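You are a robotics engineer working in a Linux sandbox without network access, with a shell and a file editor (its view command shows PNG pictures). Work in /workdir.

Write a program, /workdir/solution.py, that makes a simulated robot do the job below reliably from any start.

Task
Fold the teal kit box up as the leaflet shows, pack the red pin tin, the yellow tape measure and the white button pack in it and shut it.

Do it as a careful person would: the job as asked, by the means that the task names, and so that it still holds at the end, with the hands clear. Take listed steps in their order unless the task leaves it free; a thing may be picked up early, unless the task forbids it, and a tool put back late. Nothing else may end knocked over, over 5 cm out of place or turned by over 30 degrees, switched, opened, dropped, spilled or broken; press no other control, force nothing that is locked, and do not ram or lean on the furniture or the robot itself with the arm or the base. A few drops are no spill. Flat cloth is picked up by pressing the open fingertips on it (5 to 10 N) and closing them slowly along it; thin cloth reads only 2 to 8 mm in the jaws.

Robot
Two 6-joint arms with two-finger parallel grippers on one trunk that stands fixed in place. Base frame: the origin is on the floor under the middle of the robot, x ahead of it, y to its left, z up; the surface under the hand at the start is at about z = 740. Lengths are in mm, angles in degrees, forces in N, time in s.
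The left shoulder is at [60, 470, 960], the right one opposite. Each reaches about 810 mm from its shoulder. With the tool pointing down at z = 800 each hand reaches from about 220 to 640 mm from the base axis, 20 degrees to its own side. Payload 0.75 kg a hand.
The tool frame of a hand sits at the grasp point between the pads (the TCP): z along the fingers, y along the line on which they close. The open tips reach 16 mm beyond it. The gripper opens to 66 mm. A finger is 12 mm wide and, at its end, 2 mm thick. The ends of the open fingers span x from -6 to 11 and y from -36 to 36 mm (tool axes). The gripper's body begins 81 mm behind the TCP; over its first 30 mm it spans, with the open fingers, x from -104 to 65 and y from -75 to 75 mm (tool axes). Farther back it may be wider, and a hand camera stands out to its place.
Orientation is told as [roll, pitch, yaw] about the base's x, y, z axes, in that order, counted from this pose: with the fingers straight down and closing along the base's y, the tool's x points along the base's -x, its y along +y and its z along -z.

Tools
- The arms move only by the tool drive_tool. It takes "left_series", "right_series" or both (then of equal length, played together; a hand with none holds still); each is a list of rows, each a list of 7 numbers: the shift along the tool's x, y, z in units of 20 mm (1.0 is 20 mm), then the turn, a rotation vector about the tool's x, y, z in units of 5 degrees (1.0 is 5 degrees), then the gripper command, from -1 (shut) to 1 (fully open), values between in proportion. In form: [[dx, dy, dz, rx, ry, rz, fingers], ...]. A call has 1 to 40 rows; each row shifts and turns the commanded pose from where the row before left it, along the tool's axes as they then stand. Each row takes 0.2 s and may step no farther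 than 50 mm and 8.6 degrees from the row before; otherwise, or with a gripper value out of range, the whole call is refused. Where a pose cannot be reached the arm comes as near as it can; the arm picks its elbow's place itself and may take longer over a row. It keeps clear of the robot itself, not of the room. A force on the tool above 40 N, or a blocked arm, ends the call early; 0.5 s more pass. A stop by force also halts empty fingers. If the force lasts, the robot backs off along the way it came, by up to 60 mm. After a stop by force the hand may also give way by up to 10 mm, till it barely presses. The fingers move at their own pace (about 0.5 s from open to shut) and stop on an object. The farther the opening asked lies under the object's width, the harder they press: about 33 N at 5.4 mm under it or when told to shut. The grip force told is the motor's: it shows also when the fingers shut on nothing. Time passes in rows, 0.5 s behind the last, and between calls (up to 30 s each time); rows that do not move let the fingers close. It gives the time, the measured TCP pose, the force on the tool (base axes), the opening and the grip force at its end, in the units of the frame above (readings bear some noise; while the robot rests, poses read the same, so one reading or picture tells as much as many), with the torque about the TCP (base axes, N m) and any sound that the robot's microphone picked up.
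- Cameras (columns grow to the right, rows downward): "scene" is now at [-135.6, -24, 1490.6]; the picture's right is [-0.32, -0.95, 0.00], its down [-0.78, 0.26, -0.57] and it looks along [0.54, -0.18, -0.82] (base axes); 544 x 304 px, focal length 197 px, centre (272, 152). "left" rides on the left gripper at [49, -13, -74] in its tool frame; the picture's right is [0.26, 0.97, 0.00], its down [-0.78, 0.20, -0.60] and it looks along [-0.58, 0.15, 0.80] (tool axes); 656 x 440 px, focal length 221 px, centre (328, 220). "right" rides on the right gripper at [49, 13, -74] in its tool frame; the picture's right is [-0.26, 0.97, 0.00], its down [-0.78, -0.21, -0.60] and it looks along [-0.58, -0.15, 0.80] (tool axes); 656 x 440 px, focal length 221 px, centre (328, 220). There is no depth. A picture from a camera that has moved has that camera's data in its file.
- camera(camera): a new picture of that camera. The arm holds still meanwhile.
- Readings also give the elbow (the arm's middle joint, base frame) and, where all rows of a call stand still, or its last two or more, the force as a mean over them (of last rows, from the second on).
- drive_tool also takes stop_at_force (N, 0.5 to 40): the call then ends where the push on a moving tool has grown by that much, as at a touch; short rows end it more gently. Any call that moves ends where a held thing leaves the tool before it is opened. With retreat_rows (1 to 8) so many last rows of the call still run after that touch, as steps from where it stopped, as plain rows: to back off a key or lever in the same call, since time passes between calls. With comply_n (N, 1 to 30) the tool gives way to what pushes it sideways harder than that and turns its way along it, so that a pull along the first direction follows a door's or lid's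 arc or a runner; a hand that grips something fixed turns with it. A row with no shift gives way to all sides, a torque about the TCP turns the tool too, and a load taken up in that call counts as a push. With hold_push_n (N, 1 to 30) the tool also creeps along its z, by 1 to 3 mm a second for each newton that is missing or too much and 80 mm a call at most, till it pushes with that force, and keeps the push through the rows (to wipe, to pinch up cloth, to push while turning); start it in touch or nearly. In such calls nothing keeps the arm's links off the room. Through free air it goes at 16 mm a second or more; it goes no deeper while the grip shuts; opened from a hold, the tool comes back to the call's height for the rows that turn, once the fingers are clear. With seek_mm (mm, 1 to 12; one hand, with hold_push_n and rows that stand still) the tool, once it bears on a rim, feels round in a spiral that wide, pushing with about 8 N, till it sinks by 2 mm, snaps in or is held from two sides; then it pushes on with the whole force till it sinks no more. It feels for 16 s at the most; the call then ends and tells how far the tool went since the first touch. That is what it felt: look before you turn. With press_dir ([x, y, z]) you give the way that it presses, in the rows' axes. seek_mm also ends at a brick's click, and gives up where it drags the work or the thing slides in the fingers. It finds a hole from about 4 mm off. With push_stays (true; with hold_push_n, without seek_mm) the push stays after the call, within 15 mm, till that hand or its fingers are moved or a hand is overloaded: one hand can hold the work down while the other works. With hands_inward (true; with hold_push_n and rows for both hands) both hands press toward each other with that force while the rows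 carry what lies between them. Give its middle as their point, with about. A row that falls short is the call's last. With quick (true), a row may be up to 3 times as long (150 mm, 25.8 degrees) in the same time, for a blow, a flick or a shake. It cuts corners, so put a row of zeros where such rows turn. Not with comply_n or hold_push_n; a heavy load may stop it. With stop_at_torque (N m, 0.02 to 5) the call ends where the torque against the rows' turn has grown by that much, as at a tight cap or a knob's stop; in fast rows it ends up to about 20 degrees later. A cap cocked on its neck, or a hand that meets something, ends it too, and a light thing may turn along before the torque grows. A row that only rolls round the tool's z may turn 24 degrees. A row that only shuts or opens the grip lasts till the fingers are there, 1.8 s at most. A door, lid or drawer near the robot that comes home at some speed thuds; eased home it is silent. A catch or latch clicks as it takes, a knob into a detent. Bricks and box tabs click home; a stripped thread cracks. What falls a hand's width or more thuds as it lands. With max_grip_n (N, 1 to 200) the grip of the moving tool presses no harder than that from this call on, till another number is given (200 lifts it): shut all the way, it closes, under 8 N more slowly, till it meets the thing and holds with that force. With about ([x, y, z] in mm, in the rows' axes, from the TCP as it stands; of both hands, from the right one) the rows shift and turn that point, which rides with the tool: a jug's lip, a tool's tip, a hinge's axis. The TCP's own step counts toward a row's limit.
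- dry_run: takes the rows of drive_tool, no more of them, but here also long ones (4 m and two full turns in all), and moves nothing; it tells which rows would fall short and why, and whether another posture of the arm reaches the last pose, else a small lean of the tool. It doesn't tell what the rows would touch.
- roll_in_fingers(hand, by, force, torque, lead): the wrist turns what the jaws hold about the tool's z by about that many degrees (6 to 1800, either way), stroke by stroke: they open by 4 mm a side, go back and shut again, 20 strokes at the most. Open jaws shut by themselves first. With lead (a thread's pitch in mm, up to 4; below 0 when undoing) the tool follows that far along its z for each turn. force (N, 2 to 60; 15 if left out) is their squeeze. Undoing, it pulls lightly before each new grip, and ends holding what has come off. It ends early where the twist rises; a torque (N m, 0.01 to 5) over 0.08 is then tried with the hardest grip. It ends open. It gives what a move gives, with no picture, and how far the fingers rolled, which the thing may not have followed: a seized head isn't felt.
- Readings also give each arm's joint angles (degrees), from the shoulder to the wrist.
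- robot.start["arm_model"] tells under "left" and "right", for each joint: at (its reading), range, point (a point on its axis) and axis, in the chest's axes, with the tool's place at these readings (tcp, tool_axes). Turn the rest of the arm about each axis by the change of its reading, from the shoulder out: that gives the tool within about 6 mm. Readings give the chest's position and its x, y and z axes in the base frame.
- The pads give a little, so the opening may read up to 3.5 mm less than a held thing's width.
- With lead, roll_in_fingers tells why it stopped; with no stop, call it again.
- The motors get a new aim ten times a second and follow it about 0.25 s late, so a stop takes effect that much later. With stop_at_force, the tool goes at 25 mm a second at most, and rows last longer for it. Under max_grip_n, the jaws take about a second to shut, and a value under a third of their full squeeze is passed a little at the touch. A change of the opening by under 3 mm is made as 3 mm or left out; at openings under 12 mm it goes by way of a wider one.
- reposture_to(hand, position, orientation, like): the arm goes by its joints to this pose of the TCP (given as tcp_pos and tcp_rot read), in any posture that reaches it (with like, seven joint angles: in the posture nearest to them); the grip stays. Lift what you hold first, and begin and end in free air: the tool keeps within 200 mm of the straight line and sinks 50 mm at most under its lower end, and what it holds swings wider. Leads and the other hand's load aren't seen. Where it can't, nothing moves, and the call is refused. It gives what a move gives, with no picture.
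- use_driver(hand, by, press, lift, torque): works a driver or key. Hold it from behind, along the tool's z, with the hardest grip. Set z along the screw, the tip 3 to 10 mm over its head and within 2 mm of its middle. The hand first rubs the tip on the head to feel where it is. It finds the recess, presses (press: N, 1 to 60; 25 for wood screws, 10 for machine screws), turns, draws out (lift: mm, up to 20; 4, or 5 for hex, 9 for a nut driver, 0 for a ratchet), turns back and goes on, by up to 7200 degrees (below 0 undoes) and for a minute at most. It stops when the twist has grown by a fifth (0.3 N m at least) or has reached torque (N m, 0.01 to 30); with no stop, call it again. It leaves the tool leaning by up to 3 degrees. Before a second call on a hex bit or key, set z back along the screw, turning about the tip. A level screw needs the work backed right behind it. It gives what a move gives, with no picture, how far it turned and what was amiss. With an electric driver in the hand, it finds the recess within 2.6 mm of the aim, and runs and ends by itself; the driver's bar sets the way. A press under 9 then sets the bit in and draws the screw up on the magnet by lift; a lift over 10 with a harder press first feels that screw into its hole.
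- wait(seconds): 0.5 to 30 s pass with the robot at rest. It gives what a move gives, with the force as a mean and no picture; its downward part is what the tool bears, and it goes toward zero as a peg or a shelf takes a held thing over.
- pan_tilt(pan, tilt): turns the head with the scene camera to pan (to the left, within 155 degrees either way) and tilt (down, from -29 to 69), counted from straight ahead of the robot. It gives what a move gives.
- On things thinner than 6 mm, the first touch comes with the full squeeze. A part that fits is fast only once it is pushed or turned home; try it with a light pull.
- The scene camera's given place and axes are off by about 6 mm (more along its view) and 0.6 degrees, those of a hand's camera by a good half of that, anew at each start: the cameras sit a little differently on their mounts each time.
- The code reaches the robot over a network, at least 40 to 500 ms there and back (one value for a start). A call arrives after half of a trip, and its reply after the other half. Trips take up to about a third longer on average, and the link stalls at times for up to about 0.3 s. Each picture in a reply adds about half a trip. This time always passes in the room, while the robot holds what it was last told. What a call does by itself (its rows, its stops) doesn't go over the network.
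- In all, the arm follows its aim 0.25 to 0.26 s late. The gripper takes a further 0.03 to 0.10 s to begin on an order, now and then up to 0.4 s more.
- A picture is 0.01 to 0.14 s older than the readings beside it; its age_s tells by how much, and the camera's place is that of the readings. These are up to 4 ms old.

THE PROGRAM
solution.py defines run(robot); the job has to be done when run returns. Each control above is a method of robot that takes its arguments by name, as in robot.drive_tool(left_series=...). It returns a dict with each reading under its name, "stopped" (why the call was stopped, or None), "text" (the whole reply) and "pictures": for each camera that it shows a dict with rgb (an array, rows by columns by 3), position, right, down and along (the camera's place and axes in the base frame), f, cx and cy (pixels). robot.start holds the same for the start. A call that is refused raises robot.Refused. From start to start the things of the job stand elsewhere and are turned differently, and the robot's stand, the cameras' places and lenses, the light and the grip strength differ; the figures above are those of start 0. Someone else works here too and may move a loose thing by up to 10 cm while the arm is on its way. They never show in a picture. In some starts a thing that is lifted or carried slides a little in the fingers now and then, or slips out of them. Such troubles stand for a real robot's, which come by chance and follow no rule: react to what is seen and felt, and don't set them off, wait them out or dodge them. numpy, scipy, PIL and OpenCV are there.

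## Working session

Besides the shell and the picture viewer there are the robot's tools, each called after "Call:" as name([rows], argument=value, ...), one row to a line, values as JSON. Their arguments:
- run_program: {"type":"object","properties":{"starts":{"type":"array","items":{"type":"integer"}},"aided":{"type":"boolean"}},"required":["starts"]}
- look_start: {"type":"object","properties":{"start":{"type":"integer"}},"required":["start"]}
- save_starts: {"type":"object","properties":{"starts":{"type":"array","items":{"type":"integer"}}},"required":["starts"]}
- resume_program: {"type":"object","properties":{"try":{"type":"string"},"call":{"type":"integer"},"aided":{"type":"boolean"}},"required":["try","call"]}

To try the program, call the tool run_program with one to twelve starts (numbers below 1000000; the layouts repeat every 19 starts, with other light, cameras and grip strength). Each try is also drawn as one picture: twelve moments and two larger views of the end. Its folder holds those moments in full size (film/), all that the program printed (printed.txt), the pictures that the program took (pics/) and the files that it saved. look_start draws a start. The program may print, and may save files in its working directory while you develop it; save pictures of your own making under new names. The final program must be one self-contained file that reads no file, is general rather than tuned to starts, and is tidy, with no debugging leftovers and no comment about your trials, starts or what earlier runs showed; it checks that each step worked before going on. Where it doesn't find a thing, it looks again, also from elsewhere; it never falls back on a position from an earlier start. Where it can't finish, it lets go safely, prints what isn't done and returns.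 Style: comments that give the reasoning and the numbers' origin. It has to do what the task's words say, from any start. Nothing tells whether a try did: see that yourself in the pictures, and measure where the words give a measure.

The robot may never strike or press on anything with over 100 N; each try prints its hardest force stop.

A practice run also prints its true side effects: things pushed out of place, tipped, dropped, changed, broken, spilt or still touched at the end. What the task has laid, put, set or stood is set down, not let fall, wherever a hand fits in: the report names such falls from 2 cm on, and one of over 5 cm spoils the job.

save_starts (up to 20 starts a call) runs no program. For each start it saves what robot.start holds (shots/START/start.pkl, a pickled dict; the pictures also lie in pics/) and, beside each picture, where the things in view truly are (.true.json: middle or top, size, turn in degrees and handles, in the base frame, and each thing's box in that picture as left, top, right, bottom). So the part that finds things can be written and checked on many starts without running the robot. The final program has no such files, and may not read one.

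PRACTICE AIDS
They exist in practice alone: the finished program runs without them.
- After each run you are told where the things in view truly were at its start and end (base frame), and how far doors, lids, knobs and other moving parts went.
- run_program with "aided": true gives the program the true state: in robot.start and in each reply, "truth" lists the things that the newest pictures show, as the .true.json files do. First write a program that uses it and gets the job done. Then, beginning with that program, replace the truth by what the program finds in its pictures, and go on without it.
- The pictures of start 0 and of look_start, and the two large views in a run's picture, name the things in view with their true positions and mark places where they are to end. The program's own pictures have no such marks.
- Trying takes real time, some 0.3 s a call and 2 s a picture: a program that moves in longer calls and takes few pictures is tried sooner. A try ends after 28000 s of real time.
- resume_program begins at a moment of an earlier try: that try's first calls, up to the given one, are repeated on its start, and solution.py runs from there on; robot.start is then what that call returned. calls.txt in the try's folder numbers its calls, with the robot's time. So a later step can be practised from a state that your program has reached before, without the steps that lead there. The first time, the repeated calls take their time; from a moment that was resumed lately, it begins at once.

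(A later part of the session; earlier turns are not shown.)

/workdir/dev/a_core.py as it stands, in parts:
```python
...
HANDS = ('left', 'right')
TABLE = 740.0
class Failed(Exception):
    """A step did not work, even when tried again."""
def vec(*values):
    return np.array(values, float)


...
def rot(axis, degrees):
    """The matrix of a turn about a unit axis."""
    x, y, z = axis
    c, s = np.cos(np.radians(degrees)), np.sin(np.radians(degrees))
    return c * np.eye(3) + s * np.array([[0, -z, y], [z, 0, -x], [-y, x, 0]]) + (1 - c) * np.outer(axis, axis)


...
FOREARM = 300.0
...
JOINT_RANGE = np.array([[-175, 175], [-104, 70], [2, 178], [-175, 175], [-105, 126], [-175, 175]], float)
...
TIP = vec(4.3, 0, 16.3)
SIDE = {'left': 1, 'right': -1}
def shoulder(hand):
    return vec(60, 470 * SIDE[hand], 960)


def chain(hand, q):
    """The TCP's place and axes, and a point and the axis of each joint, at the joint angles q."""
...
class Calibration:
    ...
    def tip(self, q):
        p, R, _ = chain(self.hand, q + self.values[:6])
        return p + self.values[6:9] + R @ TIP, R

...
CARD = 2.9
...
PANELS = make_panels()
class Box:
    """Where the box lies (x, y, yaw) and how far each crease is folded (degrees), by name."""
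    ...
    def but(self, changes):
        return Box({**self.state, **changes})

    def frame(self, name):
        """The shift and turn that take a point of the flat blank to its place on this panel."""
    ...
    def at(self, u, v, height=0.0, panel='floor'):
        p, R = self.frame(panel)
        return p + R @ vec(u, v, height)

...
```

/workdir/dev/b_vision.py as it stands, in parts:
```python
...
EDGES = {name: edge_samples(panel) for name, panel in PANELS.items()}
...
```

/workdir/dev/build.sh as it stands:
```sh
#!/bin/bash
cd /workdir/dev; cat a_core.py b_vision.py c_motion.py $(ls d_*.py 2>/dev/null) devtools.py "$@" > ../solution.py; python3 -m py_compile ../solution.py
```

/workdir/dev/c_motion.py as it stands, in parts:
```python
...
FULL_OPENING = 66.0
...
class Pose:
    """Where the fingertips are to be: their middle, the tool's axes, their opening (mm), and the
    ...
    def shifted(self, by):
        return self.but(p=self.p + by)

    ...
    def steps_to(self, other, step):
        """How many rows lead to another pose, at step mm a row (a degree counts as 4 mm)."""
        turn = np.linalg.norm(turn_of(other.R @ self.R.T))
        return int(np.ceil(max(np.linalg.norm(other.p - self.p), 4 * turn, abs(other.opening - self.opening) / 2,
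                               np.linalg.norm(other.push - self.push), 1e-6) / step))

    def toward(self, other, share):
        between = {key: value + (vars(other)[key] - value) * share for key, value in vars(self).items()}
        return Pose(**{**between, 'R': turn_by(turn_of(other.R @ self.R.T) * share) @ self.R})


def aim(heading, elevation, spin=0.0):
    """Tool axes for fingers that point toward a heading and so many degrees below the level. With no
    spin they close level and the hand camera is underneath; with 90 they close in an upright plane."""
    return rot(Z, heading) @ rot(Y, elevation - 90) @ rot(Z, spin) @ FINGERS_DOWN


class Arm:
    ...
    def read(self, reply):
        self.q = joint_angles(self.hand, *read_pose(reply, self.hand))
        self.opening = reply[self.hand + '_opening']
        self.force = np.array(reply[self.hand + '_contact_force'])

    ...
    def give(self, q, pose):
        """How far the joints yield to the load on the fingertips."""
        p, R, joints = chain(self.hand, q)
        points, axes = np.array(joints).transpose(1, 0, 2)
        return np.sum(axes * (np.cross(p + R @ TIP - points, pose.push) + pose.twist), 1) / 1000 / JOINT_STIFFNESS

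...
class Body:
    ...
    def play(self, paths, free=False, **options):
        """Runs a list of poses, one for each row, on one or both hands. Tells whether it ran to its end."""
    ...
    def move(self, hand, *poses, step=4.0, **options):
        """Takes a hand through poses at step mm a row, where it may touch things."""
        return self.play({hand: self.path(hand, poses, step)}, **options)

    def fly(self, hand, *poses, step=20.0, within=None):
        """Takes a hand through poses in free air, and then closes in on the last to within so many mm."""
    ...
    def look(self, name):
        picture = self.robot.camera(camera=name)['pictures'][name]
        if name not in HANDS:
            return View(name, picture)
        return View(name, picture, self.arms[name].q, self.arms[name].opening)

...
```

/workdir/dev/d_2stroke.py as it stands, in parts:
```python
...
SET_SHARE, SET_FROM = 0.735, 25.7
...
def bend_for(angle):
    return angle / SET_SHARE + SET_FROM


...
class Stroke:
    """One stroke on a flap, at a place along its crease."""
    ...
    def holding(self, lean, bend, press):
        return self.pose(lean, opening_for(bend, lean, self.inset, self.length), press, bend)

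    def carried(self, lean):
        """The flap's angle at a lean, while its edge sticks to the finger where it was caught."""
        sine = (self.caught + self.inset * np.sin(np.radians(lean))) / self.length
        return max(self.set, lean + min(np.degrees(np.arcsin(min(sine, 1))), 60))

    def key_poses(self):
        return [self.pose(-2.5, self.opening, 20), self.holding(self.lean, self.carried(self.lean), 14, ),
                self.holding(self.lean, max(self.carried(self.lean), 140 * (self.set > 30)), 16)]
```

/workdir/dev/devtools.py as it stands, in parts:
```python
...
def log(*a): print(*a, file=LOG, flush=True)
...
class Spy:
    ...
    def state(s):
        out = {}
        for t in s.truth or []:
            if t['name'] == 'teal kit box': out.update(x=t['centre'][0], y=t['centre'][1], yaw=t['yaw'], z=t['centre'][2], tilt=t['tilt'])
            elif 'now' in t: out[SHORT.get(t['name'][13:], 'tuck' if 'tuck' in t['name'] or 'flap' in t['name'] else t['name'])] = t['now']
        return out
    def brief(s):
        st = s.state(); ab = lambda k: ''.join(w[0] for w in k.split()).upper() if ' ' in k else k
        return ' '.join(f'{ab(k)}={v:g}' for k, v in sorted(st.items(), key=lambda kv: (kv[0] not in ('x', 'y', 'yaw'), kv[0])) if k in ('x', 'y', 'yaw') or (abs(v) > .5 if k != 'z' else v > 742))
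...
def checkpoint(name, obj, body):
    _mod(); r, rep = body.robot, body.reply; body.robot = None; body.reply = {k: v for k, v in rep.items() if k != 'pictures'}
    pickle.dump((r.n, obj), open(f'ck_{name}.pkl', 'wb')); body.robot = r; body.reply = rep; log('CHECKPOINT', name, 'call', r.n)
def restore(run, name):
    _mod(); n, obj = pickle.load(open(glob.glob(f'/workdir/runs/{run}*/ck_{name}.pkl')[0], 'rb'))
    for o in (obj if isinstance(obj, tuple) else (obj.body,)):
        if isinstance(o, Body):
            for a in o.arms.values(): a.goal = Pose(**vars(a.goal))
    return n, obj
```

View /workdir/v/m.png

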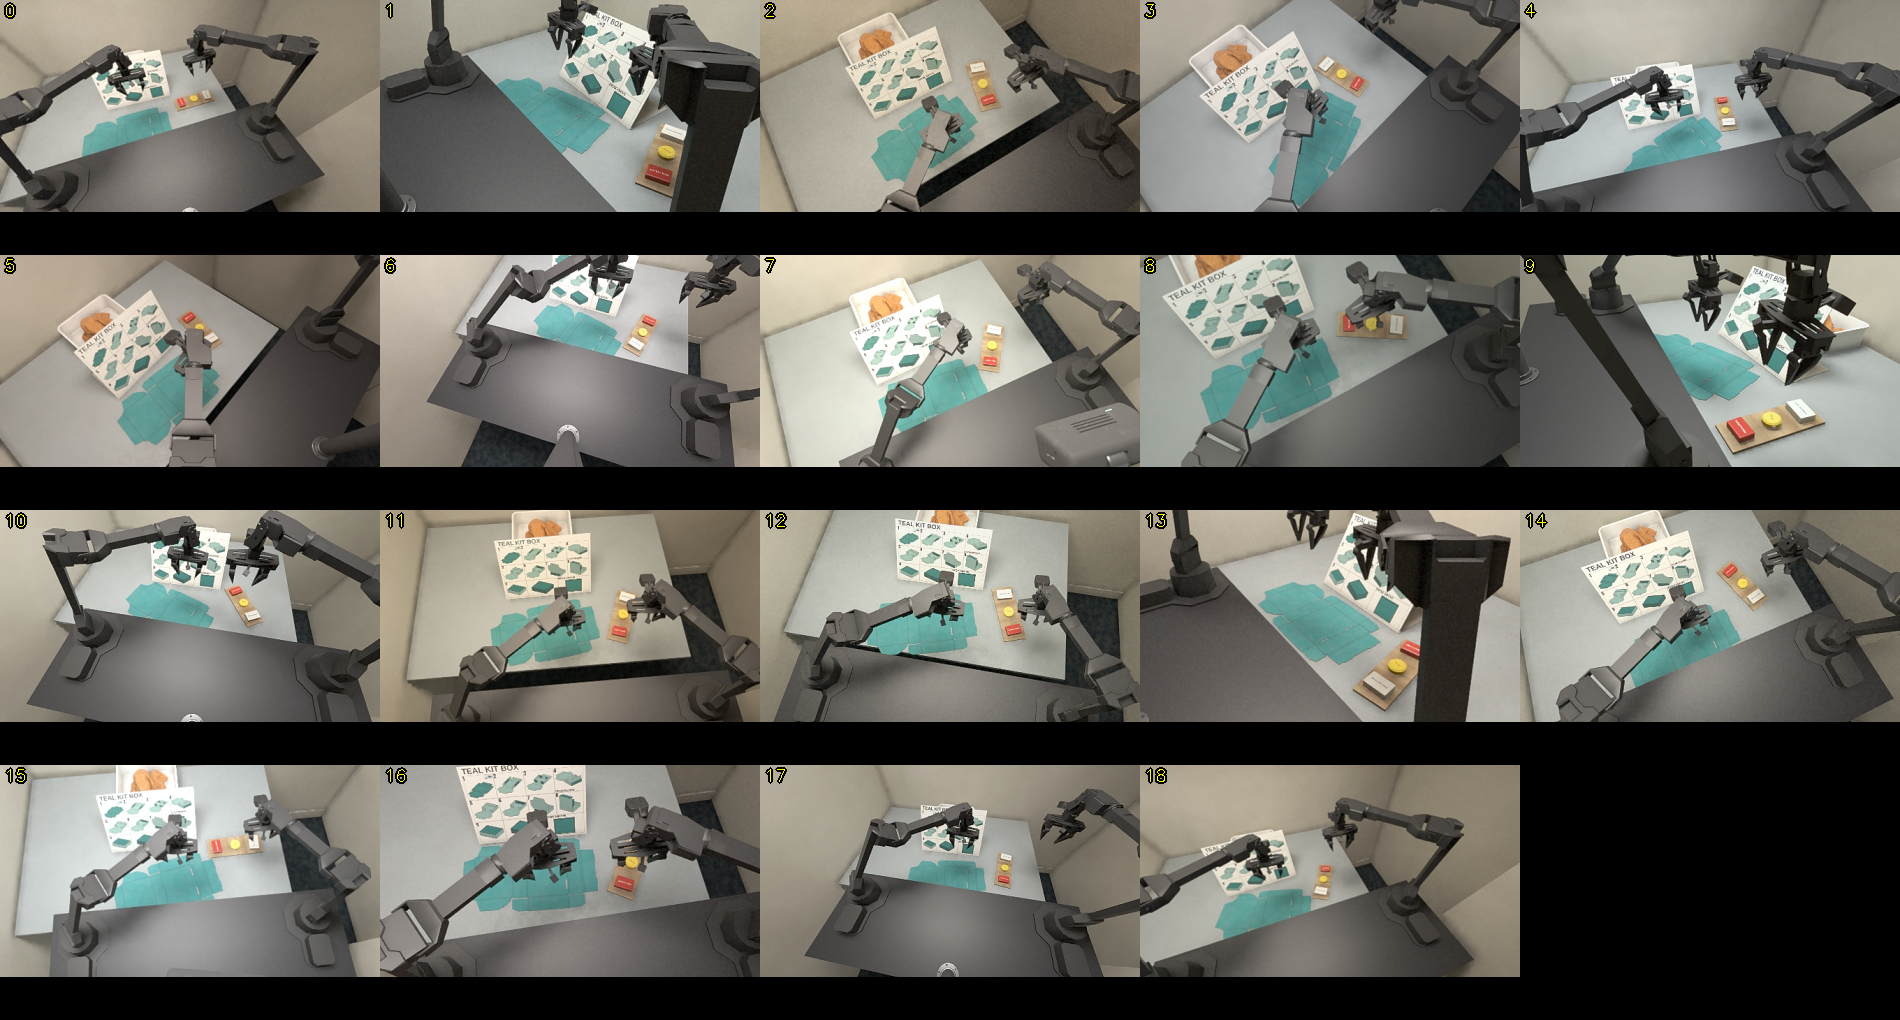

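```bash
cd /workdir/dev; cat > d_1room.py <<'EOF'


# ---------------------------------------------------------------------------------------------
# Keeping clear. The hand is a few blocks in the tool frame, as (x, |y|, distance behind the tips).
# ---------------------------------------------------------------------------------------------
HAND_BLOCKS = np.array([[[-30, -1, 97], [31, 75, 141]],      # the rail of the fingers
                        [[28, -1, 81], [61, 34, 108]],       # the hand camera
                        [[-108, -1, 111], [-28, 23, 158]],   # the housing opposite to it
                        [[-36, -1, 141], [32, 34, 240]]],    # the wrist
                       float)
BLOCK_POINTS = np.array([(x, y, -back) for low, high in HAND_BLOCKS for x in (low[0], high[0])
                         for y in (-high[1], 0, high[1]) for back in (low[2], high[2])])
# The robot stops a hand that, by its own readings, comes nearer to its deck than this x, below this height.
DECK_EDGE, DECK_TOP = 177.0, 885.0


def block_gap(points, low, high):
    """The least distance of some points from a block; below 0 if one is inside."""
    beyond = np.maximum(low - points, points - high)
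    return (np.linalg.norm(np.maximum(beyond, 0), axis=1) + np.minimum(beyond.max(1), 0)).min(initial=np.inf)


def hand_gap(pose, points):
    """How far the nearest of some points is from a hand. A finger is a wedge 51 mm long."""
    local = (points - pose.p) @ pose.R * [1, 1, -1]
    local[:, 1] = np.abs(local[:, 1])
    k = np.clip(local[:, 2:], 0, 51)
    finger = (vec(-4.7, pose.opening / 2, 0) + k * [-0.37, 0.1, 0], vec(4.7, pose.opening / 2 + 2.3, 97) + k * [0.41, 0.42, 0])
    return min(block_gap(local, low, high) for low, high in (finger, *HAND_BLOCKS))


def hand_points(pose):
    """The corners of a hand's blocks and of its fingers' broad ends, and last its two tips."""
    y = pose.opening / 2
    fingers = [(x, s * (y + 24), -51) for x in (-24, 26) for s in (1, -1)] + [(0, y + 2, 0), (0, -y - 2, 0)]
    return pose.p + np.vstack([BLOCK_POINTS, fingers]) @ pose.R.T


def hands_gap(a, b):
    """The margin between two hands; the robot itself keeps them some 15 mm apart."""
    return min(hand_gap(a, hand_points(b)), hand_gap(b, hand_points(a))) - 20


def box_points(box, without=()):
    """Points along the edges of the box's panels."""
    frames = [(box.frame(name), EDGES[name][0]) for name in PANELS if name not in without]
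    return np.vstack([p + points @ R.T for (p, R), points in frames])


def raised(box, without=()):
    points = box_points(box, without)
    return points[points[:, 2] > TABLE + 8]


class Leaflet:
    """It stands on a foot line 420 mm long, is 265 mm high and leans back by 30 degrees."""

    def __init__(self, foot, yaw):
        self.foot, self.R = vec(foot[0], foot[1], TABLE), rot(Z, yaw)
        up = np.linspace(0, 1, 30)[:, None]
        rims = [up * [153, 0, 265] + [0, s * 210, 0] for s in (1, -1)] + [(2 * up - 1) * [0, 210, 0] + [153, 0, 265]]
        self.rim = self.foot + np.vstack(rims) @ self.R.T

    def gap(self, points):
        local = (points - self.foot) @ self.R
        local[:, 0] = local[:, 0] * np.cos(np.radians(30)) - local[:, 2] / 2
        return block_gap(local, vec(0, -210, -50), vec(400, 210, 265))


class Board:
    """The notions board, 100 by 270 mm, taken as high as the things on it."""

    def __init__(self, centre, yaw):
        self.centre, self.R = vec(centre[0], centre[1], TABLE), rot(Z, yaw)

    def gap(self, points):
        return block_gap((points - self.centre) @ self.R, vec(-50, -135, -50), vec(50, 135, 31))


class Room:
    """The robot among the things on the table: what leaves room, and how a hand gets somewhere."""
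    PARK = {hand: Pose((330, 560 * s, 1000), aim(-20 * s, 80), FULL_OPENING) for hand, s in SIDE.items()}

    def __init__(self, body):
        self.body, self.arms = body, body.arms
        self.box = self.leaflet = self.board = None

    def margin(self, hand, pose, points):
        """The least margin (mm) that a pose leaves to the joints' limits, the furnishings and some points."""
        arm = self.arms[hand]
        q = arm.cal.joints(pose.p, pose.R)
        if q is None:
            return -100.0
        # A joint's degree counts as 3 mm; 4 degrees stay in hand for sag and pressing.
        reach = 3 * (np.minimum(q - JOINT_RANGE[:, 0], JOINT_RANGE[:, 1] - q).min() - 4)
        if reach < -12:
            return reach
        p, R, joints = chain(hand, q + arm.lag[:, 0] + arm.give(q, pose))
        corners = hand_points(pose)
        both = np.vstack([corners + 10 * X, hand_points(pose.but(p=p + R @ TIP, R=R))])
        deck = np.maximum(both[:, 0] - DECK_EDGE, both[:, 2] - DECK_TOP).min()
        points = np.vstack([points, self.leaflet.rim])
        elbow, wrist = joints[2][0], joints[3][0]
        along = np.clip((points - wrist) @ (elbow - wrist) / FOREARM ** 2, 0, 1)
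        forearm = np.linalg.norm(points - wrist - along[:, None] * (elbow - wrist), axis=1).min() - 40
        return min(reach, deck, forearm, corners[:-2, 2].min() - TABLE, hand_gap(pose, points),
                   self.leaflet.gap(corners), self.board.gap(corners[:-2]))

    def lying_margin(self, box):
        """The margin that the box itself leaves to the leaflet and the board."""
        points = box_points(box)[::3]
        return min(self.leaflet.gap(points), self.board.gap(points))

    def route(self, hand, pose):
        """Poses that lead up, over and down to a pose, by the lowest way that is clear."""
        arm, points, other = self.arms[hand], raised(self.box), self.arms[HANDS[hand == 'left']].goal
        start, best = arm.goal.but(push=0 * Z, twist=0 * Z), None

        def margin(at):
            return min(self.margin(hand, at, points), hands_gap(at, other), hand_points(at)[:, 2].min() - TABLE)

        enough = min(15, margin(start), margin(pose)) - 2
        for height in (0, 820, 870, 930, 1010, 1080):
            ends = [end.shifted(max(height - end.p[2], 0) * Z) for end in (start, pose)]
            q = [arm.joints(end) for end in ends]
            if q[0] is None or q[1] is None:
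                continue
            count = max(ends[0].steps_to(ends[1], 20), int(np.abs(q[1] - q[0]).max() / 6) + 1)
            over = [Pose(*arm.cal.tip(q[0] + (q[1] - q[0]) * t), start.opening + (pose.opening - start.opening) * t)
                    for t in np.linspace(0, 1, count + 1)]
            worst = min(map(margin, over + [start.toward(ends[0], 0.5), pose.toward(ends[1], 0.5)]))
            if best is None or worst > best[0]:
                best = (worst, over + [pose])
            if worst >= enough:
                break
        if best is None or best[0] < min(enough, 0) - 8:
            raise Failed(f'there is no clear way for the {hand} hand')
        return best[1]

    def go(self, hand, pose, within=None):
        if not self.body.fly(hand, *self.route(hand, pose), step=30, within=within):
            raise Failed(f'the {hand} hand was stopped on its way')

    def park(self, hand):
        if np.linalg.norm(self.arms[hand].goal.p - self.PARK[hand].p) > 5:
            self.go(hand, self.PARK[hand])


def touching(point, R, opening=0.0, push=(0, 0, 0)):
    """The pose in which the lower corner of the fingertips rests on a point."""
    return Pose(point - R[:, 0] * np.clip(-8 * R[2, 0], -1, 1) * 4.7, R, opening, push)


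def facing(hand, point):
    """The heading from a hand's shoulder to a point."""
    return np.degrees(np.arctan2(*(point - shoulder(hand))[1::-1]))
EOF
cat > d_2place.py <<'EOF'


# ---------------------------------------------------------------------------------------------
# Placing the box. The strip between the deck and the leaflet is hardly wider than the blank, so
# before a step the box is slid, if need be, to the nearest place that leaves room for that step.
# ---------------------------------------------------------------------------------------------
# Fingers hold on card about twice as well as card holds on the table (0.8 against 0.4).
TABLE_FRICTION, SLIDING_PRESS = 0.4, 9.0


class Placer(Room):
    def handles(self, hand, boxes):
        """Where a hand can press on the box at each of its placings: margin and poses."""
        box = boxes[0]
        if hand == 'left':
            spots = [(u, v) for v in (200, 150, 250) for u in (0, 45, -45)]
        else:
            spots = [(u, v) for v in ((-105,) if box['front'] < 3 else ()) + (-30, 20) for u in (0, 45, -45)]
        points, best = [raised(placed) for placed in boxes], (-np.inf, None)
        for u, v in spots:
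            for elevation in (85, 72, 58, 46):
                R = aim(facing(hand, box.at(u, v)), elevation)
                poses = [touching(placed.at(u, v, CARD), R, 0, -SLIDING_PRESS * Z) for placed in boxes]
                margin = min(self.margin(hand, poses[i], points[i]) for i in (0, -1))
                if margin > best[0]:
                    best = (margin, poses)
                if margin > 10:
                    return best
        return best

    def slide_path(self, target):
        """Placings that lead from the box's to the target, past the leaflet and the board: margin and list."""
        keys = ('x', 'y', 'yaw')
        a, b = (np.array([box[key] for key in keys]) for box in (self.box, target))
        near = min(a[0], b[0])
        best, allowed = (-np.inf, None), min(self.lying_margin(self.box), self.lying_margin(target), 5) - 2
        for via in (a, vec(near, b[1], a[2]), vec(near, a[1], b[2]), vec(near, max(a[1], b[1]), max(a[2], b[2]))):
            path = [a]
            for end in (via, b):
                count = int(np.ceil(np.linalg.norm((end - path[-1]) * [1, 1, 4]) / 6))
                path += list(np.linspace(path[-1], end, count + 1)[1:])
            boxes = [self.box.but(dict(zip(keys, placing))) for placing in path]
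            margin = min(map(self.lying_margin, boxes[::2])) - allowed
            if margin > best[0]:
                best = (margin, boxes)
            if margin >= 0:
                break
        return best

    def slide(self, target):
        """Both hands press on the box and take it to the target."""
        boxes = self.slide_path(target)[1]
        paths = {hand: self.handles(hand, boxes)[1] for hand in HANDS}
        for hand in HANDS:
            self.go(hand, paths[hand][0].but(push=0 * Z).shifted(12 * Z), within=2)
        self.body.play({hand: self.body.path(hand, [path[0].but(push=0 * Z), path[0]], 3) for hand, path in paths.items()})
        pulling = {}
        for hand, path in paths.items():
            ways = [(b.p - a.p) / max(np.linalg.norm(b.p - a.p), 2) for a, b in zip(path, path[1:])]
            pulling[hand] = [pose.but(push=pose.push + way * TABLE_FRICTION * SLIDING_PRESS) for pose, way in zip(path[1:], ways)]
        self.body.play(pulling)
        # The arms are soft, so they are led on by what they still lack.
        for _ in range(3):
            lack = {hand: (paths[hand][-1].p - self.arms[hand].pose.p) * [1, 1, 0] for hand in HANDS}
            log('   lack', lack)
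            if max(map(np.linalg.norm, lack.values())) < 2.5:
                break
            self.body.play({hand: self.body.path(hand, [self.arms[hand].goal.shifted(lack[hand])], 3) for hand in HANDS})
        ends = {hand: paths[hand][-1].but(p=self.arms[hand].pose.p) for hand in HANDS}
        self.body.play({hand: self.body.path(hand, [end, end.but(push=0 * Z), end.but(push=0 * Z).shifted(25 * Z)], 5)
                        for hand, end in ends.items()})
        self.box = target

    def best_place(self, need):
        """The nearest placing of the box at which need(box) and the box itself leave a margin."""
        box = self.box
        grid = np.stack(np.meshgrid(np.arange(270, 470, 6.0), np.arange(-20, 381, 20.0), np.arange(-35, 26, 5.0)), -1).reshape(-1, 3)
        # The table ends 375 mm before the leaflet. A square box near the middle suits the later steps best.
        grid = grid[grid[:, 0] >= min(box['x'], self.leaflet.foot[0] - 240)]
        cost = (np.linalg.norm((grid - [box['x'], box['y'], box['yaw']]) * [1, 1, 4], axis=1)
                + 0.6 * np.linalg.norm((grid - [380, 110, 0]) * [0.3, 1, 4], axis=1))
        best = (-np.inf, None)
        for (x, y, yaw), price in zip(grid[cost.argsort()], np.sort(cost)):
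            # Margins count up to 12 mm, and each mm of margin is worth 25 mm of sliding.
            if 12 - price / 25 <= best[0]:
                break
            target, worth = box.but(dict(x=x, y=y, yaw=yaw)), 12 - price / 25
            for measure in (self.lying_margin, need, lambda b: min(self.handles(hand, [box, b])[0] for hand in HANDS) + 6,
                            lambda b: 12 + 2 * self.slide_path(b)[0]):
                worth = min(worth, measure(target) - price / 25)
                if worth <= max(best[0], -10 - price / 25):
                    break
            else:
                best = (worth, target)
        return best[1]

    def make_room(self, need):
        """Slides the box until need(box), the margin of the next step, is not below zero."""
        for attempt in range(5):
            if need(self.box) >= 0:
                return
            t0 = time.time()
            target = self.best_place(need)
            if target is None:
                break
            log('SLIDE', round(need(self.box)), 'to', target['x'], target['y'], target['yaw'], 'need', round(need(target)), 'lying', round(self.lying_margin(target)), 'cpu', round(time.time() - t0, 1))
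            self.slide(target)
            self.observe()
        if need(self.box) < -4:
            raise Failed('there is no room on the table for the next step')
EOF
git mv 2>/dev/null; mv d_2stroke.py d_3stroke.py
python3 - <<'EOF'
s=open('/workdir/dev/d_3stroke.py').read()
s=s[:s.index("    def key_poses")]+'''    def key_poses(self):
        end = max(self.carried(self.lean), 140 * (self.set > 30))
        return [self.pose(-3 * self.flat, self.opening, 20), self.holding(self.lean, self.carried(self.lean), 16),
                self.holding(self.lean, end, 18)]


# Where along its crease a flap may be taken, and the headings of the hand that close across it.
GRIPS = {'far': ((0, 55, -55), (-90,)), 'near': ((0, 55, -55), (-90,)), 'far wing': ((-205, -240), (-90,)),
         'near wing': ((205, 240), (-90,)), 'tuck': ((0, 40, -40), (0,)), 'inner': ((0, 50, -50), (0,))}


class Folder(Placer):
    def best_stroke(self, box, name):
        points = raised(box, [other for other, panel in PANELS.items() if name in (other, panel.parent)])
        best = (-np.inf, None)
        for along in GRIPS[name][0]:
            stroke, margin = Stroke(box, name, along, GRIPS[name][1][0]), np.inf
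            for pose in stroke.key_poses():
                margin = min(margin, self.margin('left', pose, points))
                if margin < max(best[0], -30):
                    break
            if margin > best[0]:
                best = (margin, stroke)
            if margin > 6:
                break
        return best

    def stroke(self, name, bend):
        body, h = self.body, 'left'
        self.make_room(lambda box: self.best_stroke(box, name)[0])
        self.park('right')
        margin, st = self.best_stroke(self.box, name)
        log('STROKE', name, 'from', round(self.box[name]), 'inset', round(st.inset), 'room', round(margin))
        self.go(h, st.start.shifted((st.caught + 15) * Z), within=1.2)
        if st.caught > 10:
            body.fly(h, st.start.shifted(10 * Z), step=10, within=1.5)
        leans, lean, reached, folding = np.linspace(0, st.lean, 11), st.lean, st.carried(st.lean), []
        if st.flat:
            body.move(h, st.start, st.pose(-3, st.opening, 20), step=3)
            path = [st.holding(-2.5, st.set, 20)] * 6 + [st.holding(l, st.carried(l), 20 - l / 8) for l in leans]
            body.play({h: [p.but(opening=30) for p in path]}, max_grip_n=10); probe(body, h, st, name, f'lift {reached:.0f}')
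        else:
            body.move(h, st.start, st.pose(0, st.opening, 16), step=3)
            path = [st.holding(l, st.carried(l), 16) for l in leans]
            body.move(h, *[p.but(opening=p.opening - 2.5) for p in path], step=12, max_grip_n=18); probe(body, h, st, name, f'lean {reached:.0f} w={path[-1].opening:.1f}')
            if reached - lean > 50:
                folding = [st.holding(lean, b, np.interp(b, [90, 130], [16, 19])) for b in np.arange(bend, reached, -6)[::-1]]
                body.move(h, *folding, folding[-1], folding[-1], step=10); probe(body, h, st, name, f'fold {bend:.0f} w={folding[-1].opening:.1f}')
                st.set = SET_SHARE * (bend - SET_FROM)
        w = st.holding(lean, reached, 0).opening
        back = [st.pose(lean, w, 8)] if folding else []
        body.move(h, *back, st.pose(lean - 22, min(66, w + 6), 6), st.pose(lean - 32, min(66, w + 14), 0), st.pose(8, st.opening, 0).shifted(8 * Z), step=10)
        body.fly(h, st.pose(5, 66, 0).shifted(80 * Z))
        self.observe(h)

    def fold(self, name, want):
        bend = bend_for(want)
        for _ in range(8):
            before = self.box[name]
            if before > want - 7:
                return
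            self.stroke(name, bend)
            if before > 60:
                bend = min(bend + (want - self.box[name]) / SET_SHARE, 165)
'''
open('/workdir/dev/d_3stroke.py','w').write(s)
EOF
cat > lib1.py <<'EOF'
def truebox(body):
    body.look('scene'); st = body.robot.state(); return Box({k: v for k, v in st.items() if k not in ('z', 'tilt')})
def probe(body, h, st, name, tag):
    a = body.arms[h]; s = body.robot.state(); now = Box({k: v for k, v in s.items() if k not in ('z', 'tilt')}); p = a.pose
    c = now.at(*PANELS[name].crease[:2], CARD); inner, outer = p.finger(-st.outward) - c, p.finger(st.outward) - c
    log(' ', body.robot.n, tag, 'lean', round(np.degrees(np.arcsin(abs(p.R[2, 1])))), 'in', vec(inner @ st.outward, inner[2]), 'o', a.opening, 'th', s.get(name), 'g', body.reply[h + '_gripper_force'], 'F', a.force, 'xy', s['x'], s['y'], s['yaw'])
def true_observe(self, *hands):
    st = {}
    for h in (*hands, 'scene'):
        self.body.look(h); st.update(self.body.robot.state())
        for t in self.body.robot.truth:
            if t['name'] == 'box leaflet': self.leaflet = Leaflet(vec(*t['centre']) - rot(Z, t['yaw'] + 90) @ X * 96, t['yaw'] + 90)
            if t['name'] == 'notions board': self.board = Board(t['centre'], t['yaw'])
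    self.box = self.box.but({k: v for k, v in st.items() if k not in ('z', 'tilt')}); log('   ->', self.body.robot.n, self.body.robot.brief())
Room.observe = true_observe
def job_from(robot, run, name):
    n, obj = restore(run, name)
    if isinstance(obj, tuple):
        job = Job(obj[0]); job.box = obj[1]; job.leaflet = Leaflet((536, 147), -2); job.board = Board((372, -203), -121)
    else:
        job = Job(obj.body); vars(job).update(vars(obj))
    job.body.robot = Spy(robot, n); return job
def save(job, name): checkpoint(name, job, job.body)
EOF
cat > r.py <<'EOF'
Job = Folder
def run(robot):
    job = job_from(robot, '008', 'survey'); job.observe()
    job.fold('far', 87)
    job.fold('near', 87); save(job, 'sides')
    job.fold('far wing', 97)
    job.fold('near wing', 97)
    job.fold('tuck', 100); save(job, 'end')
EOF
./build.sh lib1.py r.py
```

```text
(no output)
```

Call:
resume_program(try="008_start16", call=20, aided=true)

```text
start 16: the program ran to its end; ended at 930 s after 414 calls; force stops 4, the hardest at 46 N; side effects: none; picture: runs/021_start16/film.png
truly, at the start (base frame, mm): teal kit box middle [385.0, 117.0, 741.0], turned -4.0 degrees; red pin tin middle [295.0, -157.0, 759.0], turned -118.0 degrees; teal kit box inside top [385.0, 119.0, 743.0], turned -4.0 degrees; yellow tape measure middle [372.0, -203.0, 758.0], turned -141.0 degrees; white button pack middle [449.0, -249.0, 759.0], turned -125.0 degrees; teal kit box left side middle [270.0, 126.0, 741.0], turned to 0.0 degrees (shut 90.0, open 0.0); teal kit box left front ear middle [263.0, 24.0, 741.0], turned to -0.0 degrees (shut 90.0, open 0.0); teal kit box left back ear middle [278.0, 227.0, 741.0], turned to 0.0 degrees (shut 90.0, open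 0.0); teal kit box front wall middle [377.0, 15.0, 741.0], turned to -0.0 degrees (shut 90.0, open 0.0); notions board middle [372.0, -203.0, 744.0], turned -121.0 degrees; teal kit box inner wall middle [373.0, -42.0, 741.0], turned to -0.0 degrees (shut 90.0, open 0.0); teal kit box wall top middle [375.0, -14.0, 741.0], turned to -0.0 degrees (shut 90.0, open 0.0); teal kit box back wall middle [393.0, 219.0, 741.0], turned to -0.0 degrees (shut 90.0, open 0.0); teal kit box left lid wing middle [296.0, 327.0, 741.0], turned to 0.0 degrees (shut 90.0, open 0.0); teal kit box right side middle [499.0, 108.0, 741.0], turned to 0.0 degrees (shut 90.0, open 0.0); teal kit box lid middle [400.0, 316.0, 741.0], turned to 0.0 degrees (shut 90.0, open 0.0)
truly, at the end (base frame, mm): teal kit box middle [423.0, 87.0, 742.0], turned -2.0 degrees; red pin tin middle [295.0, -157.0, 759.0], turned -118.0 degrees; teal kit box inside top [423.0, 89.0, 743.0], turned -2.0 degrees; yellow tape measure middle [372.0, -203.0, 758.0], turned -141.0 degrees; white button pack middle [449.0, -249.0, 759.0], turned -125.0 degrees; teal kit box lid flap middle [431.0, 357.0, 763.0], turned to 93.3 degrees (shut 90.0, open 0.0); teal kit box lid middle [429.0, 287.0, 741.0], turned to 0.0 degrees (shut 90.0, open 0.0); teal kit box left lid wing middle [345.0, 292.0, 761.0], turned to 90.6 degrees (shut 90.0, open 0.0); teal kit box right lid wing middle [513.0, 287.0, 761.0], turned to 91.4 degrees (shut 90.0, open 0.0); teal kit box back wall middle [426.0, 190.0, 742.0], turned to -0.0 degrees (shut 90.0, open 0.0); teal kit box left back ear middle [329.0, 192.0, 766.0], turned to -8.4 degrees (shut 90.0, open 0.0); teal kit box right back ear middle [521.0, 186.0, 766.0], turned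 to -1.8 degrees (shut 90.0, open 0.0); box leaflet middle [631.0, 147.0, 873.0], turned -92.0 degrees; teal kit box left side middle [330.0, 90.0, 767.0], turned to 81.5 degrees (shut 90.0, open 0.0); teal kit box right side middle [517.0, 84.0, 767.0], turned to 79.1 degrees (shut 90.0, open 0.0); teal kit box front wall middle [420.0, -15.0, 742.0], turned to 0.0 degrees (shut 90.0, open 0.0)
truly, parts that move: teal kit box left side turns from 90 (shut) to 0 (open) degrees: 0 at the start, 0 to 147.4 on the way, 81.5 at the end; teal kit box left front ear turns from 90 (shut) to 0 (open) degrees: -0 at the start, -29.1 to 0.1 on the way, -8.4 at the end; teal kit box left back ear turns from 90 (shut) to 0 (open) degrees: 0 at the start, -29.1 to 0.1 on the way, -8.4 at the end; teal kit box front wall turns from 90 (shut) to 0 (open) degrees: -0 at the start, -0 to 0.2 on the way, 0 at the end; teal kit box inner wall turns from 90 (shut) to 0 (open) degrees: -0 at the start, -0 to -0 on the way, 0 at the end; teal kit box wall top turns from 90 (shut) to 0 (open) degrees: -0 at the start, -0 to 0.1 on the way, 0.1 at the end; teal kit box back wall turns from 90 (shut) to 0 (open) degrees: -0 at the start, -0.1 to 0.1 on the way, -0 at the end; teal kit box left lid wing turns from 90 (shut) to 0 (open) degrees: 0 at the start, 0 to 163.7 on the way, 90.6 at the end
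```

```bash
cd /workdir/dev; ./lg "" 200
```

```text
/workdir/runs/021_start16
 -> 21 x=385 y=117 yaw=-4
STROKE far from 0 inset 4 room 2
 29 lift 53 lean 48 in [-1.2 1.4] o 29.3 th 0.0 g 0.1 F [4.8 -4.4 10.5] xy 381.0 117.0 -2.0
 -> 33 x=379 y=116 yaw=-3
STROKE far from 0 inset 4 room 6
 37 lift 54 lean 48 in [0.5 1.3] o 32.0 th 7.4 g 0.0 F [5.1 -4.3 11.5] xy 376.0 115.0 -1.0
 -> 41 x=374 y=115 yaw=-1 far=7.4
STROKE far from 7 inset 4 room 10
 48 lift 61 lean 49 in [1.6 1.5] o 47.3 th 57.6 g 9.1 F [3.9 -3.3 16.3] xy 367.0 113.0 2.0
 -> 52 x=368 y=113 yaw=0 far=26.6
STROKE far from 27 inset 15 room 17
 ! 61 ['stopped in row 21 (left hand): the held thing left the tool; the commanded pose is now the measured one']
 62 lean 92 w=45.2 lean 49 in [-2.1 1.4] o 41.9 th 80.3 g 0.1 F [6.8 -5.6 17.1] xy 356.0 114.0 2.0
 -> 66 x=355 y=113 yaw=2 far=41
STROKE far from 41 inset 21 room 13
 76 lean 110 w=36.4 lean 49 in [-13.9 1.1] o 32.1 th 108.9 g 0.0 F [4.1 -4.4 18.] xy 349.0 114.0 2.0
 77 fold 144 w=12.6 lean 49 in [-14.8 1.1] o 11.4 th 133.6 g 0.1 F [4.1 -4.2 23.2] xy 350.0 115.0 2.0
 -> 81 x=346 y=114 yaw=1 far=69.8
STROKE far from 70 inset 41 room 24
 88 lean 103 w=54.2 lean 42 in [-40.9 0.8] o 51.4 th 106.5 g 0.0 F [1.9 -2. 21.2] xy 346.0 115.0 2.0
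 89 fold 144 w=24.6 lean 42 in [-39.7 0.9] o 24.9 th 140.7 g 3.3 F [4.3 -5.4 21.4] xy 346.0 115.0 2.0
 -> 93 x=344 y=114 yaw=1 far=75.6 FBE=0.7 FFE=0.8
STROKE far from 76 inset 42 room 25
 98 lean 102 w=55.6 lean 42 in [-43.4 0.8] o 51.0 th 109.3 g 0.1 F [0.2 -1.8 23.2] xy 345.0 115.0 1.0
 99 fold 160 w=16.6 lean 42 in [-38.5 3.6] o 19.7 th 144.7 g 9.6 F [5.3 -2.8 24.2] xy 345.0 115.0 1.0
 -> 103 x=343 y=115 yaw=1 far=80.3 FBE=-1.6 FFE=-1.4
SLIDE -41 to 402.0 120.0 5.0 need 15 lying 24 cpu 0.9
 lack {'left': array([0.9, -0.8, -0.]), 'right': array([1.9, 1.2, 0.])}
 -> 115 x=398 y=120 yaw=4 FBE=-1.6 FFE=-1.4
STROKE near from 0 inset 4 room 12
 123 lift 54 lean 49 in [-4.7 0.9] o 29.6 th 3.3 g 0.2 F [-2.1 0.4 11.7] xy 392.0 124.0 3.0
 -> 127 x=398 y=122 yaw=4 far=80 FBE=-1.6 FFE=-1.4 near=3.3
STROKE near from 3 inset 4 room 10
 131 lift 57 lean 49 in [-0.6 1.4] o 47.4 th 54.5 g 9.4 F [-5.2 2.1 21.8] xy 397.0 122.0 4.0
 -> 135 x=400 y=122 yaw=4 far=80 FBE=-1.6 FFE=-1.4 near=24.1
STROKE near from 24 inset 14 room 17
 143 lean 88 w=47.0 lean 50 in [-5. 1.] o 44.9 th 76.3 g 4.9 F [-8.9 3.5 23.] xy 401.0 122.0 4.0
 -> 147 x=407 y=123 yaw=5 far=79.8 FBE=-1.6 FFE=-1.4 near=36.3
STROKE near from 36 inset 19 room 6
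 159 lean 110 w=34.7 lean 49 in [-15.9 0.5] o 30.2 th 111.2 g 0.0 F [-6.6 3.1 23.] xy 406.0 123.0 5.0
 160 fold 144 w=11.2 lean 49 in [-15.8 0.5] o 10.2 th 135.9 g 0.0 F [-9.5 3.2 28.2] xy 406.0 123.0 5.0
 -> 164 x=414 y=124 yaw=6 far=79.7 FBE=-1.6 FFE=-1.5 near=70.4 NBE=-1.1 NFE=-1.1
STROKE near from 70 inset 41 room 13
 168 lean 102 w=54.7 lean 42 in [-40.4 0.7] o 49.8 th 106.4 g 0.0 F [-1.9 0.9 23.] xy 413.0 123.0 6.0
 ! 169 ['stopped in row 9 (left hand): the held thing left the tool; the commanded pose is now the measured one']
 170 fold 144 w=24.9 lean 42 in [-39.1 0.8] o 25.0 th 137.4 g 0.1 F [-4.5 0.4 27.2] xy 412.0 123.0 6.0
 -> 174 x=418 y=122 yaw=6 far=79.7 FBE=-1.6 FFE=-1.5 near=77.3
STROKE near from 77 inset 42 room 12
 179 lean 102 w=55.6 lean 41 in [-40.9 0.6] o 51.3 th 104.3 g 0.0 F [-6.7 3.8 21.] xy 418.0 120.0 6.0
 180 fold 157 w=18.1 lean 42 in [-37.8 0.8] o 19.0 th 147.4 g 5.3 F [2.2 -4.1 27.2] xy 418.0 120.0 6.0
 -> 184 x=424 y=119 yaw=6 far=79.6 FBE=-1.6 near=82.3 NBE=-8.4 NFE=-8.4
CHECKPOINT sides call 184
STROKE far wing from 0 inset 4 room 7
 191 lift 54 lean 49 in [-1.5 1.3] o 31.7 th 5.0 g 0.1 F [-1.6 -0.3 13.3] xy 423.0 120.0 5.0
 -> 195 x=421 y=120 yaw=5 far=79.6 FBE=-1.6 FFE=-1.1 FW=5 near=82.2 NBE=-8.4
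STROKE far wing from 5 inset 4 room 7
 198 lift 59 lean 51 in [0.8 2.1] o 39.3 th 57.5 g 9.3 F [3.2 0.4 14.3] xy 423.0 119.0 6.0
 -> 202 x=422 y=119 yaw=6 far=79.6 FBE=-1.6 FFE=-1.1 FW=25.8 near=82.1 NBE=-8.4
STROKE far wing from 26 inset 21 room 11
 212 lean 104 w=37.2 lean 51 in [-7.7 2.2] o 36.0 th 74.8 g 8.5 F [4.8 0.6 16.6] xy 415.0 115.0 9.0
 213 fold 158 w=8.6 lean 53 in [-7.2 5.1] o 32.0 th 79.6 g 17.6 F [1.8 4. 32.8] xy 415.0 115.0 9.0
 -> 217 x=408 y=114 yaw=8 far=79.5 FBE=-1.6 FFE=-1.1 FW=38.6 near=81.8 NBE=-8.4
STROKE far wing from 39 inset 26 room 14
 223 lean 110 w=36.7 lean 51 in [-22.4 1.3] o 33.9 th 111.3 g 0.1 F [0.9 -0.8 17.3] xy 408.0 114.0 8.0
 224 fold 158 w=10.4 lean 51 in [-21.7 1.1] o 9.4 th 154.5 g 0.1 F [2.7 0. 18.2] xy 407.0 115.0 8.0
 -> 228 x=404 y=114 yaw=8 far=79.5 FBE=-1.6 FFE=-1.2 FW=80.6 near=81.8 NBE=-8.4
STROKE far wing from 81 inset 42 room 25
 236 lean 102 w=52.3 lean 43 in [-42. 1.3] o 48.9 th 109.1 g 0.1 F [-5.1 2.7 20.9] xy 405.0 114.0 8.0
 237 fold 158 w=17.8 lean 43 in [-38. 1.2] o 16.5 th 155.7 g 0.1 F [3.3 -1.1 18.3] xy 405.0 114.0 8.0
 -> 241 x=403 y=114 yaw=8 far=79.5 FBE=-1.6 FFE=-1.2 FW=85.2 near=81.8 NBE=-8.4
STROKE far wing from 85 inset 42 room 25
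 247 lean 102 w=52.3 lean 43 in [-41.3 1.3] o 48.8 th 108.1 g 0.0 F [-4.7 1.3 22.6] xy 403.0 114.0 8.0
 248 fold 165 w=13.0 lean 43 in [-39.5 1.3] o 12.1 th 163.1 g 0.1 F [5.2 0.2 16.3] xy 405.0 114.0 8.0
 -> 252 x=404 y=114 yaw=8 far=79.4 FBE=-1.6 FFE=-1.2 FW=91.6 near=81.7 NBE=-8.4
STROKE near wing from 0 inset 4 room 0
 259 lift 54 lean 50 in [-3.7 1.6] o 30.3 th 4.8 g 0.0 F [-2.5 2.5 10.2] xy 402.0 113.0 9.0
 -> 263 x=405 y=111 yaw=9 far=79.4 FBE=-1.6 FW=91.6 near=81.7 NBE=-8.4 NFE=-8.4 NW=4.8
SLIDE -3 to 408.0 120.0 5.0 need 14 lying 19 cpu 0.0
 lack {'left': array([3.7, 2.1, -0.]), 'right': array([-4. , 3.8, 0.])}
 lack {'left': array([-1.6, -1.8, -0.]), 'right': array([-2.6, 0.6, 0.])}
 lack {'left': array([-1.8, -2. , -0.]), 'right': array([-0.6, -0.1, -0.])}
 -> 275 x=409 y=119 yaw=4 FFE=-1.2 FW=91.6 near=81.7 NFE=-8.4 NW=4.8
STROKE near wing from 5 inset 4 room 17
 279 lift 59 lean 50 in [-1. 1.4] o 39.9 th 57.7 g 9.3 F [-5.9 2.9 17.7] xy 409.0 119.0 4.0
 -> 283 x=410 y=117 yaw=4 far=79.4 FBE=-1.6 FW=91.6 near=81.7 NBE=-8.4 NFE=-8.4 NW=25.9
STROKE near wing from 26 inset 21 room 6
 288 lean 105 w=37.1 lean 52 in [-10.3 1.8] o 36.2 th 75.2 g 7.8 F [-11.3 2. 21.3] xy 413.0 114.0 2.0
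 ! 289 ['stopped in row 6 (left hand): the force on the tool passed its limit at 40 N (the readings are from after the stop); the commanded pose is now the measured one']
 289 fold 158 w=8.6 lean 54 in [-9.4 7.6] o 30.1 th 80.9 g 7.0 F [4.1 -0.1 8.5] xy 413.0 114.0 2.0
 -> 293 x=416 y=114 yaw=1 far=79.4 FBE=-1.7 FW=91.5 near=81.7 NBE=-8.4 NFE=-8.4 NW=34.2
SLIDE -4 to 414.0 120.0 0.0 need -4 lying 23 cpu 16.5
 lack {'left': array([1.4, 1.4, -0.]), 'right': array([-3.2, 2.2, 0.])}
 lack {'left': array([0.6, -0.9, -0.]), 'right': array([-1.2, 0.2, -0.])}
 -> 302 x=415 y=120 yaw=0 FBE=-1.7 FFE=-1.2 FW=91.5 NFE=-8.4 NW=34.2
SLIDE -4 to 414.0 120.0 0.0 need -4 lying 23 cpu 15.2
 lack {'left': array([1.1, -1.1, -0.]), 'right': array([-1.4, 0.8, -0.])}
 -> 312 x=414 y=119 yaw=0 FBE=-1.7 FFE=-1.2 FW=91.5 NFE=-8.4 NW=34.2
SLIDE -4 to 414.0 120.0 0.0 need -4 lying 23 cpu 16.2
 lack {'left': array([1.6, 1. , -0.]), 'right': array([-0.8, 1.7, 0.])}
 -> 318 x=413 y=119 yaw=0 FBE=-1.7 FFE=-1.2 FW=91.5 NFE=-8.4 NW=34.2
SLIDE -4 to 414.0 120.0 0.0 need -4 lying 23 cpu 15.6
 lack {'left': array([3.3, -0.4, -0.]), 'right': array([-0.9, -1.3, -0.])}
 lack {'left': array([1. , -0.3, -0.]), 'right': array([-1. , -1.1, -0.])}
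 -> 327 x=414 y=119 yaw=0 far=79.4 FFE=-1.2 FW=91.5 NFE=-8.4 NW=34.2
SLIDE -4 to 414.0 120.0 0.0 need -4 lying 23 cpu 16.8
 lack {'left': array([0.3, 0.1, -0.]), 'right': array([-0. , 0.4, 0.])}
 -> 337 x=414 y=119 yaw=0 FBE=-1.7 FFE=-1.2 FW=91.5 NFE=-8.4 NW=34.2
STROKE near wing from 34 inset 24 room -4
 345 lean 110 w=35.5 lean 50 in [-22.7 1.] o 31.4 th 113.4 g 0.0 F [-4.5 0. 17.1] xy 413.0 119.0 0.0
 346 fold 158 w=9.7 lean 51 in [-23.6 0.7] o 7.9 th 157.4 g 0.1 F [-2.7 -0.6 23.7] xy 411.0 119.0 0.0
 -> 350 x=417 y=116 yaw=0 far=79.4 FBE=-1.7 FW=91.5 near=81.6 NBE=-8.4 NFE=-8.4 NW=83.9
STROKE near wing from 84 inset 42 room 4
 358 lean 102 w=52.3 lean 42 in [-41.5 1.1] o 49.0 th 103.6 g 0.0 F [-6.4 2.7 18.8] xy 416.0 116.0 0.0
 359 fold 158 w=17.8 lean 43 in [-36.9 0.9] o 15.5 th 152.9 g 0.1 F [-11. 2.7 23.4] xy 416.0 116.0 0.0
 -> 363 x=422 y=114 yaw=-1 far=79.2 FBE=-1.7 FW=91.4 near=81.6 NBE=-8.4 NFE=-8.4 NW=85.9
STROKE near wing from 86 inset 42 room 4
 370 lean 102 w=52.3 lean 42 in [-40.7 1.] o 48.6 th 106.6 g 0.1 F [-4.9 1.4 18.1] xy 422.0 114.0 0.0
 371 fold 165 w=13.0 lean 43 in [-37.7 1.] o 11.0 th 163.7 g 0.1 F [-7.7 2. 23.2] xy 421.0 114.0 0.0
 -> 375 x=427 y=112 yaw=-1 far=79.1 FBE=-1.7 FW=91.4 near=81.5 NBE=-8.4 NFE=-8.4 NW=90.7
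STROKE tuck from 0 inset 4 room 17
 381 lift 54 lean 49 in [-5.6 1.7] o 30.2 th 3.2 g 0.0 F [1.6 0.3 12.8] xy 427.0 114.0 0.0
 -> 385 x=428 y=114 yaw=-1 far=79.1 FBE=-1.7 FW=91.4 near=81.5 NBE=-8.4 NW=90.7 tuck=3.3
STROKE tuck from 3 inset 4 room 17
 389 lift 57 lean 50 in [-0.7 1.7] o 39.8 th 55.1 g 9.8 F [2.2 3.8 18.1] xy 428.0 114.0 -1.0
 -> 393 x=428 y=113 yaw=-1 far=79.1 FBE=-1.7 FW=91.4 near=81.5 NBE=-8.4 NW=90.7 tuck=24.3
STROKE tuck from 24 inset 20 room 17
 ! 397 ['stopped in row 21 (left hand): the held thing left the tool; the commanded pose is now the measured one']
 398 lean 100 w=39.9 lean 50 in [-2.8 1.1] o 37.4 th 73.8 g 0.0 F [-2.3 8. 17.6] xy 427.0 106.0 0.0
 -> 402 x=421 y=95 yaw=-2 far=79.1 FBE=-1.8 FW=91.4 near=81.5 NBE=-8.4 NW=90.7 tuck=39.2
STROKE tuck from 39 inset 25 room 14
 407 lean 110 w=36.7 lean 49 in [-26.4 0.9] o 34.1 th 111.5 g 0.1 F [0.6 3. 24.4] xy 422.0 96.0 -2.0
 408 fold 162 w=8.6 lean 49 in [-26.4 0.5] o 7.6 th 160.0 g 14.8 F [-1.4 6.3 30.] xy 421.0 97.0 -2.0
 ! 409 ['stopped in row 1 (left hand): the force on the tool passed its limit at 44 N (the readings are from after the stop); the commanded pose is now the measured one']
 -> 412 x=420 y=95 yaw=-2 far=79.1 FBE=-1.8 FW=91.4 near=81.5 NBE=-8.4 NW=90.6 tuck=85.4
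STROKE tuck from 85 inset 42 room 25
 417 lean 102 w=52.7 lean 41 in [-44.4 1.3] o 49.4 th 107.0 g 0.2 F [-0.9 4.2 22.5] xy 421.0 96.0 -2.0
 418 fold 162 w=15.2 lean 42 in [-40.3 1.1] o 12.5 th 162.7 g 0.2 F [-3.5 7. 26.] xy 420.0 96.0 -2.0
 ! 419 ['stopped in row 1 (left hand): the force on the tool passed its limit at 46 N (the readings are from after the stop); the commanded pose is now the measured one']
 -> 422 x=420 y=90 yaw=-2 far=79.1 FBE=-1.8 FW=91.4 near=81.5 NBE=-8.4 NW=90.6 tuck=89.7
STROKE tuck from 90 inset 42 room 25
 429 lean 102 w=52.7 lean 41 in [-42.9 1.] o 48.4 th 108.0 g 0.1 F [-2.7 4.1 22.7] xy 421.0 91.0 -2.0
 430 fold 165 w=13.0 lean 42 in [-40.5 1.] o 10.7 th 165.4 g 0.1 F [-3.2 6.3 25.6] xy 420.0 92.0 -2.0
 ! 431 ['stopped in row 2 (left hand): the force on the tool passed its limit at 45 N (the readings are from after the stop); the commanded pose is now the measured one']
 -> 434 x=423 y=87 yaw=-2 far=79.1 FBE=-1.8 FW=91.4 near=81.5 NBE=-8.4 NW=90.6 tuck=93.3
CHECKPOINT end call 434
```

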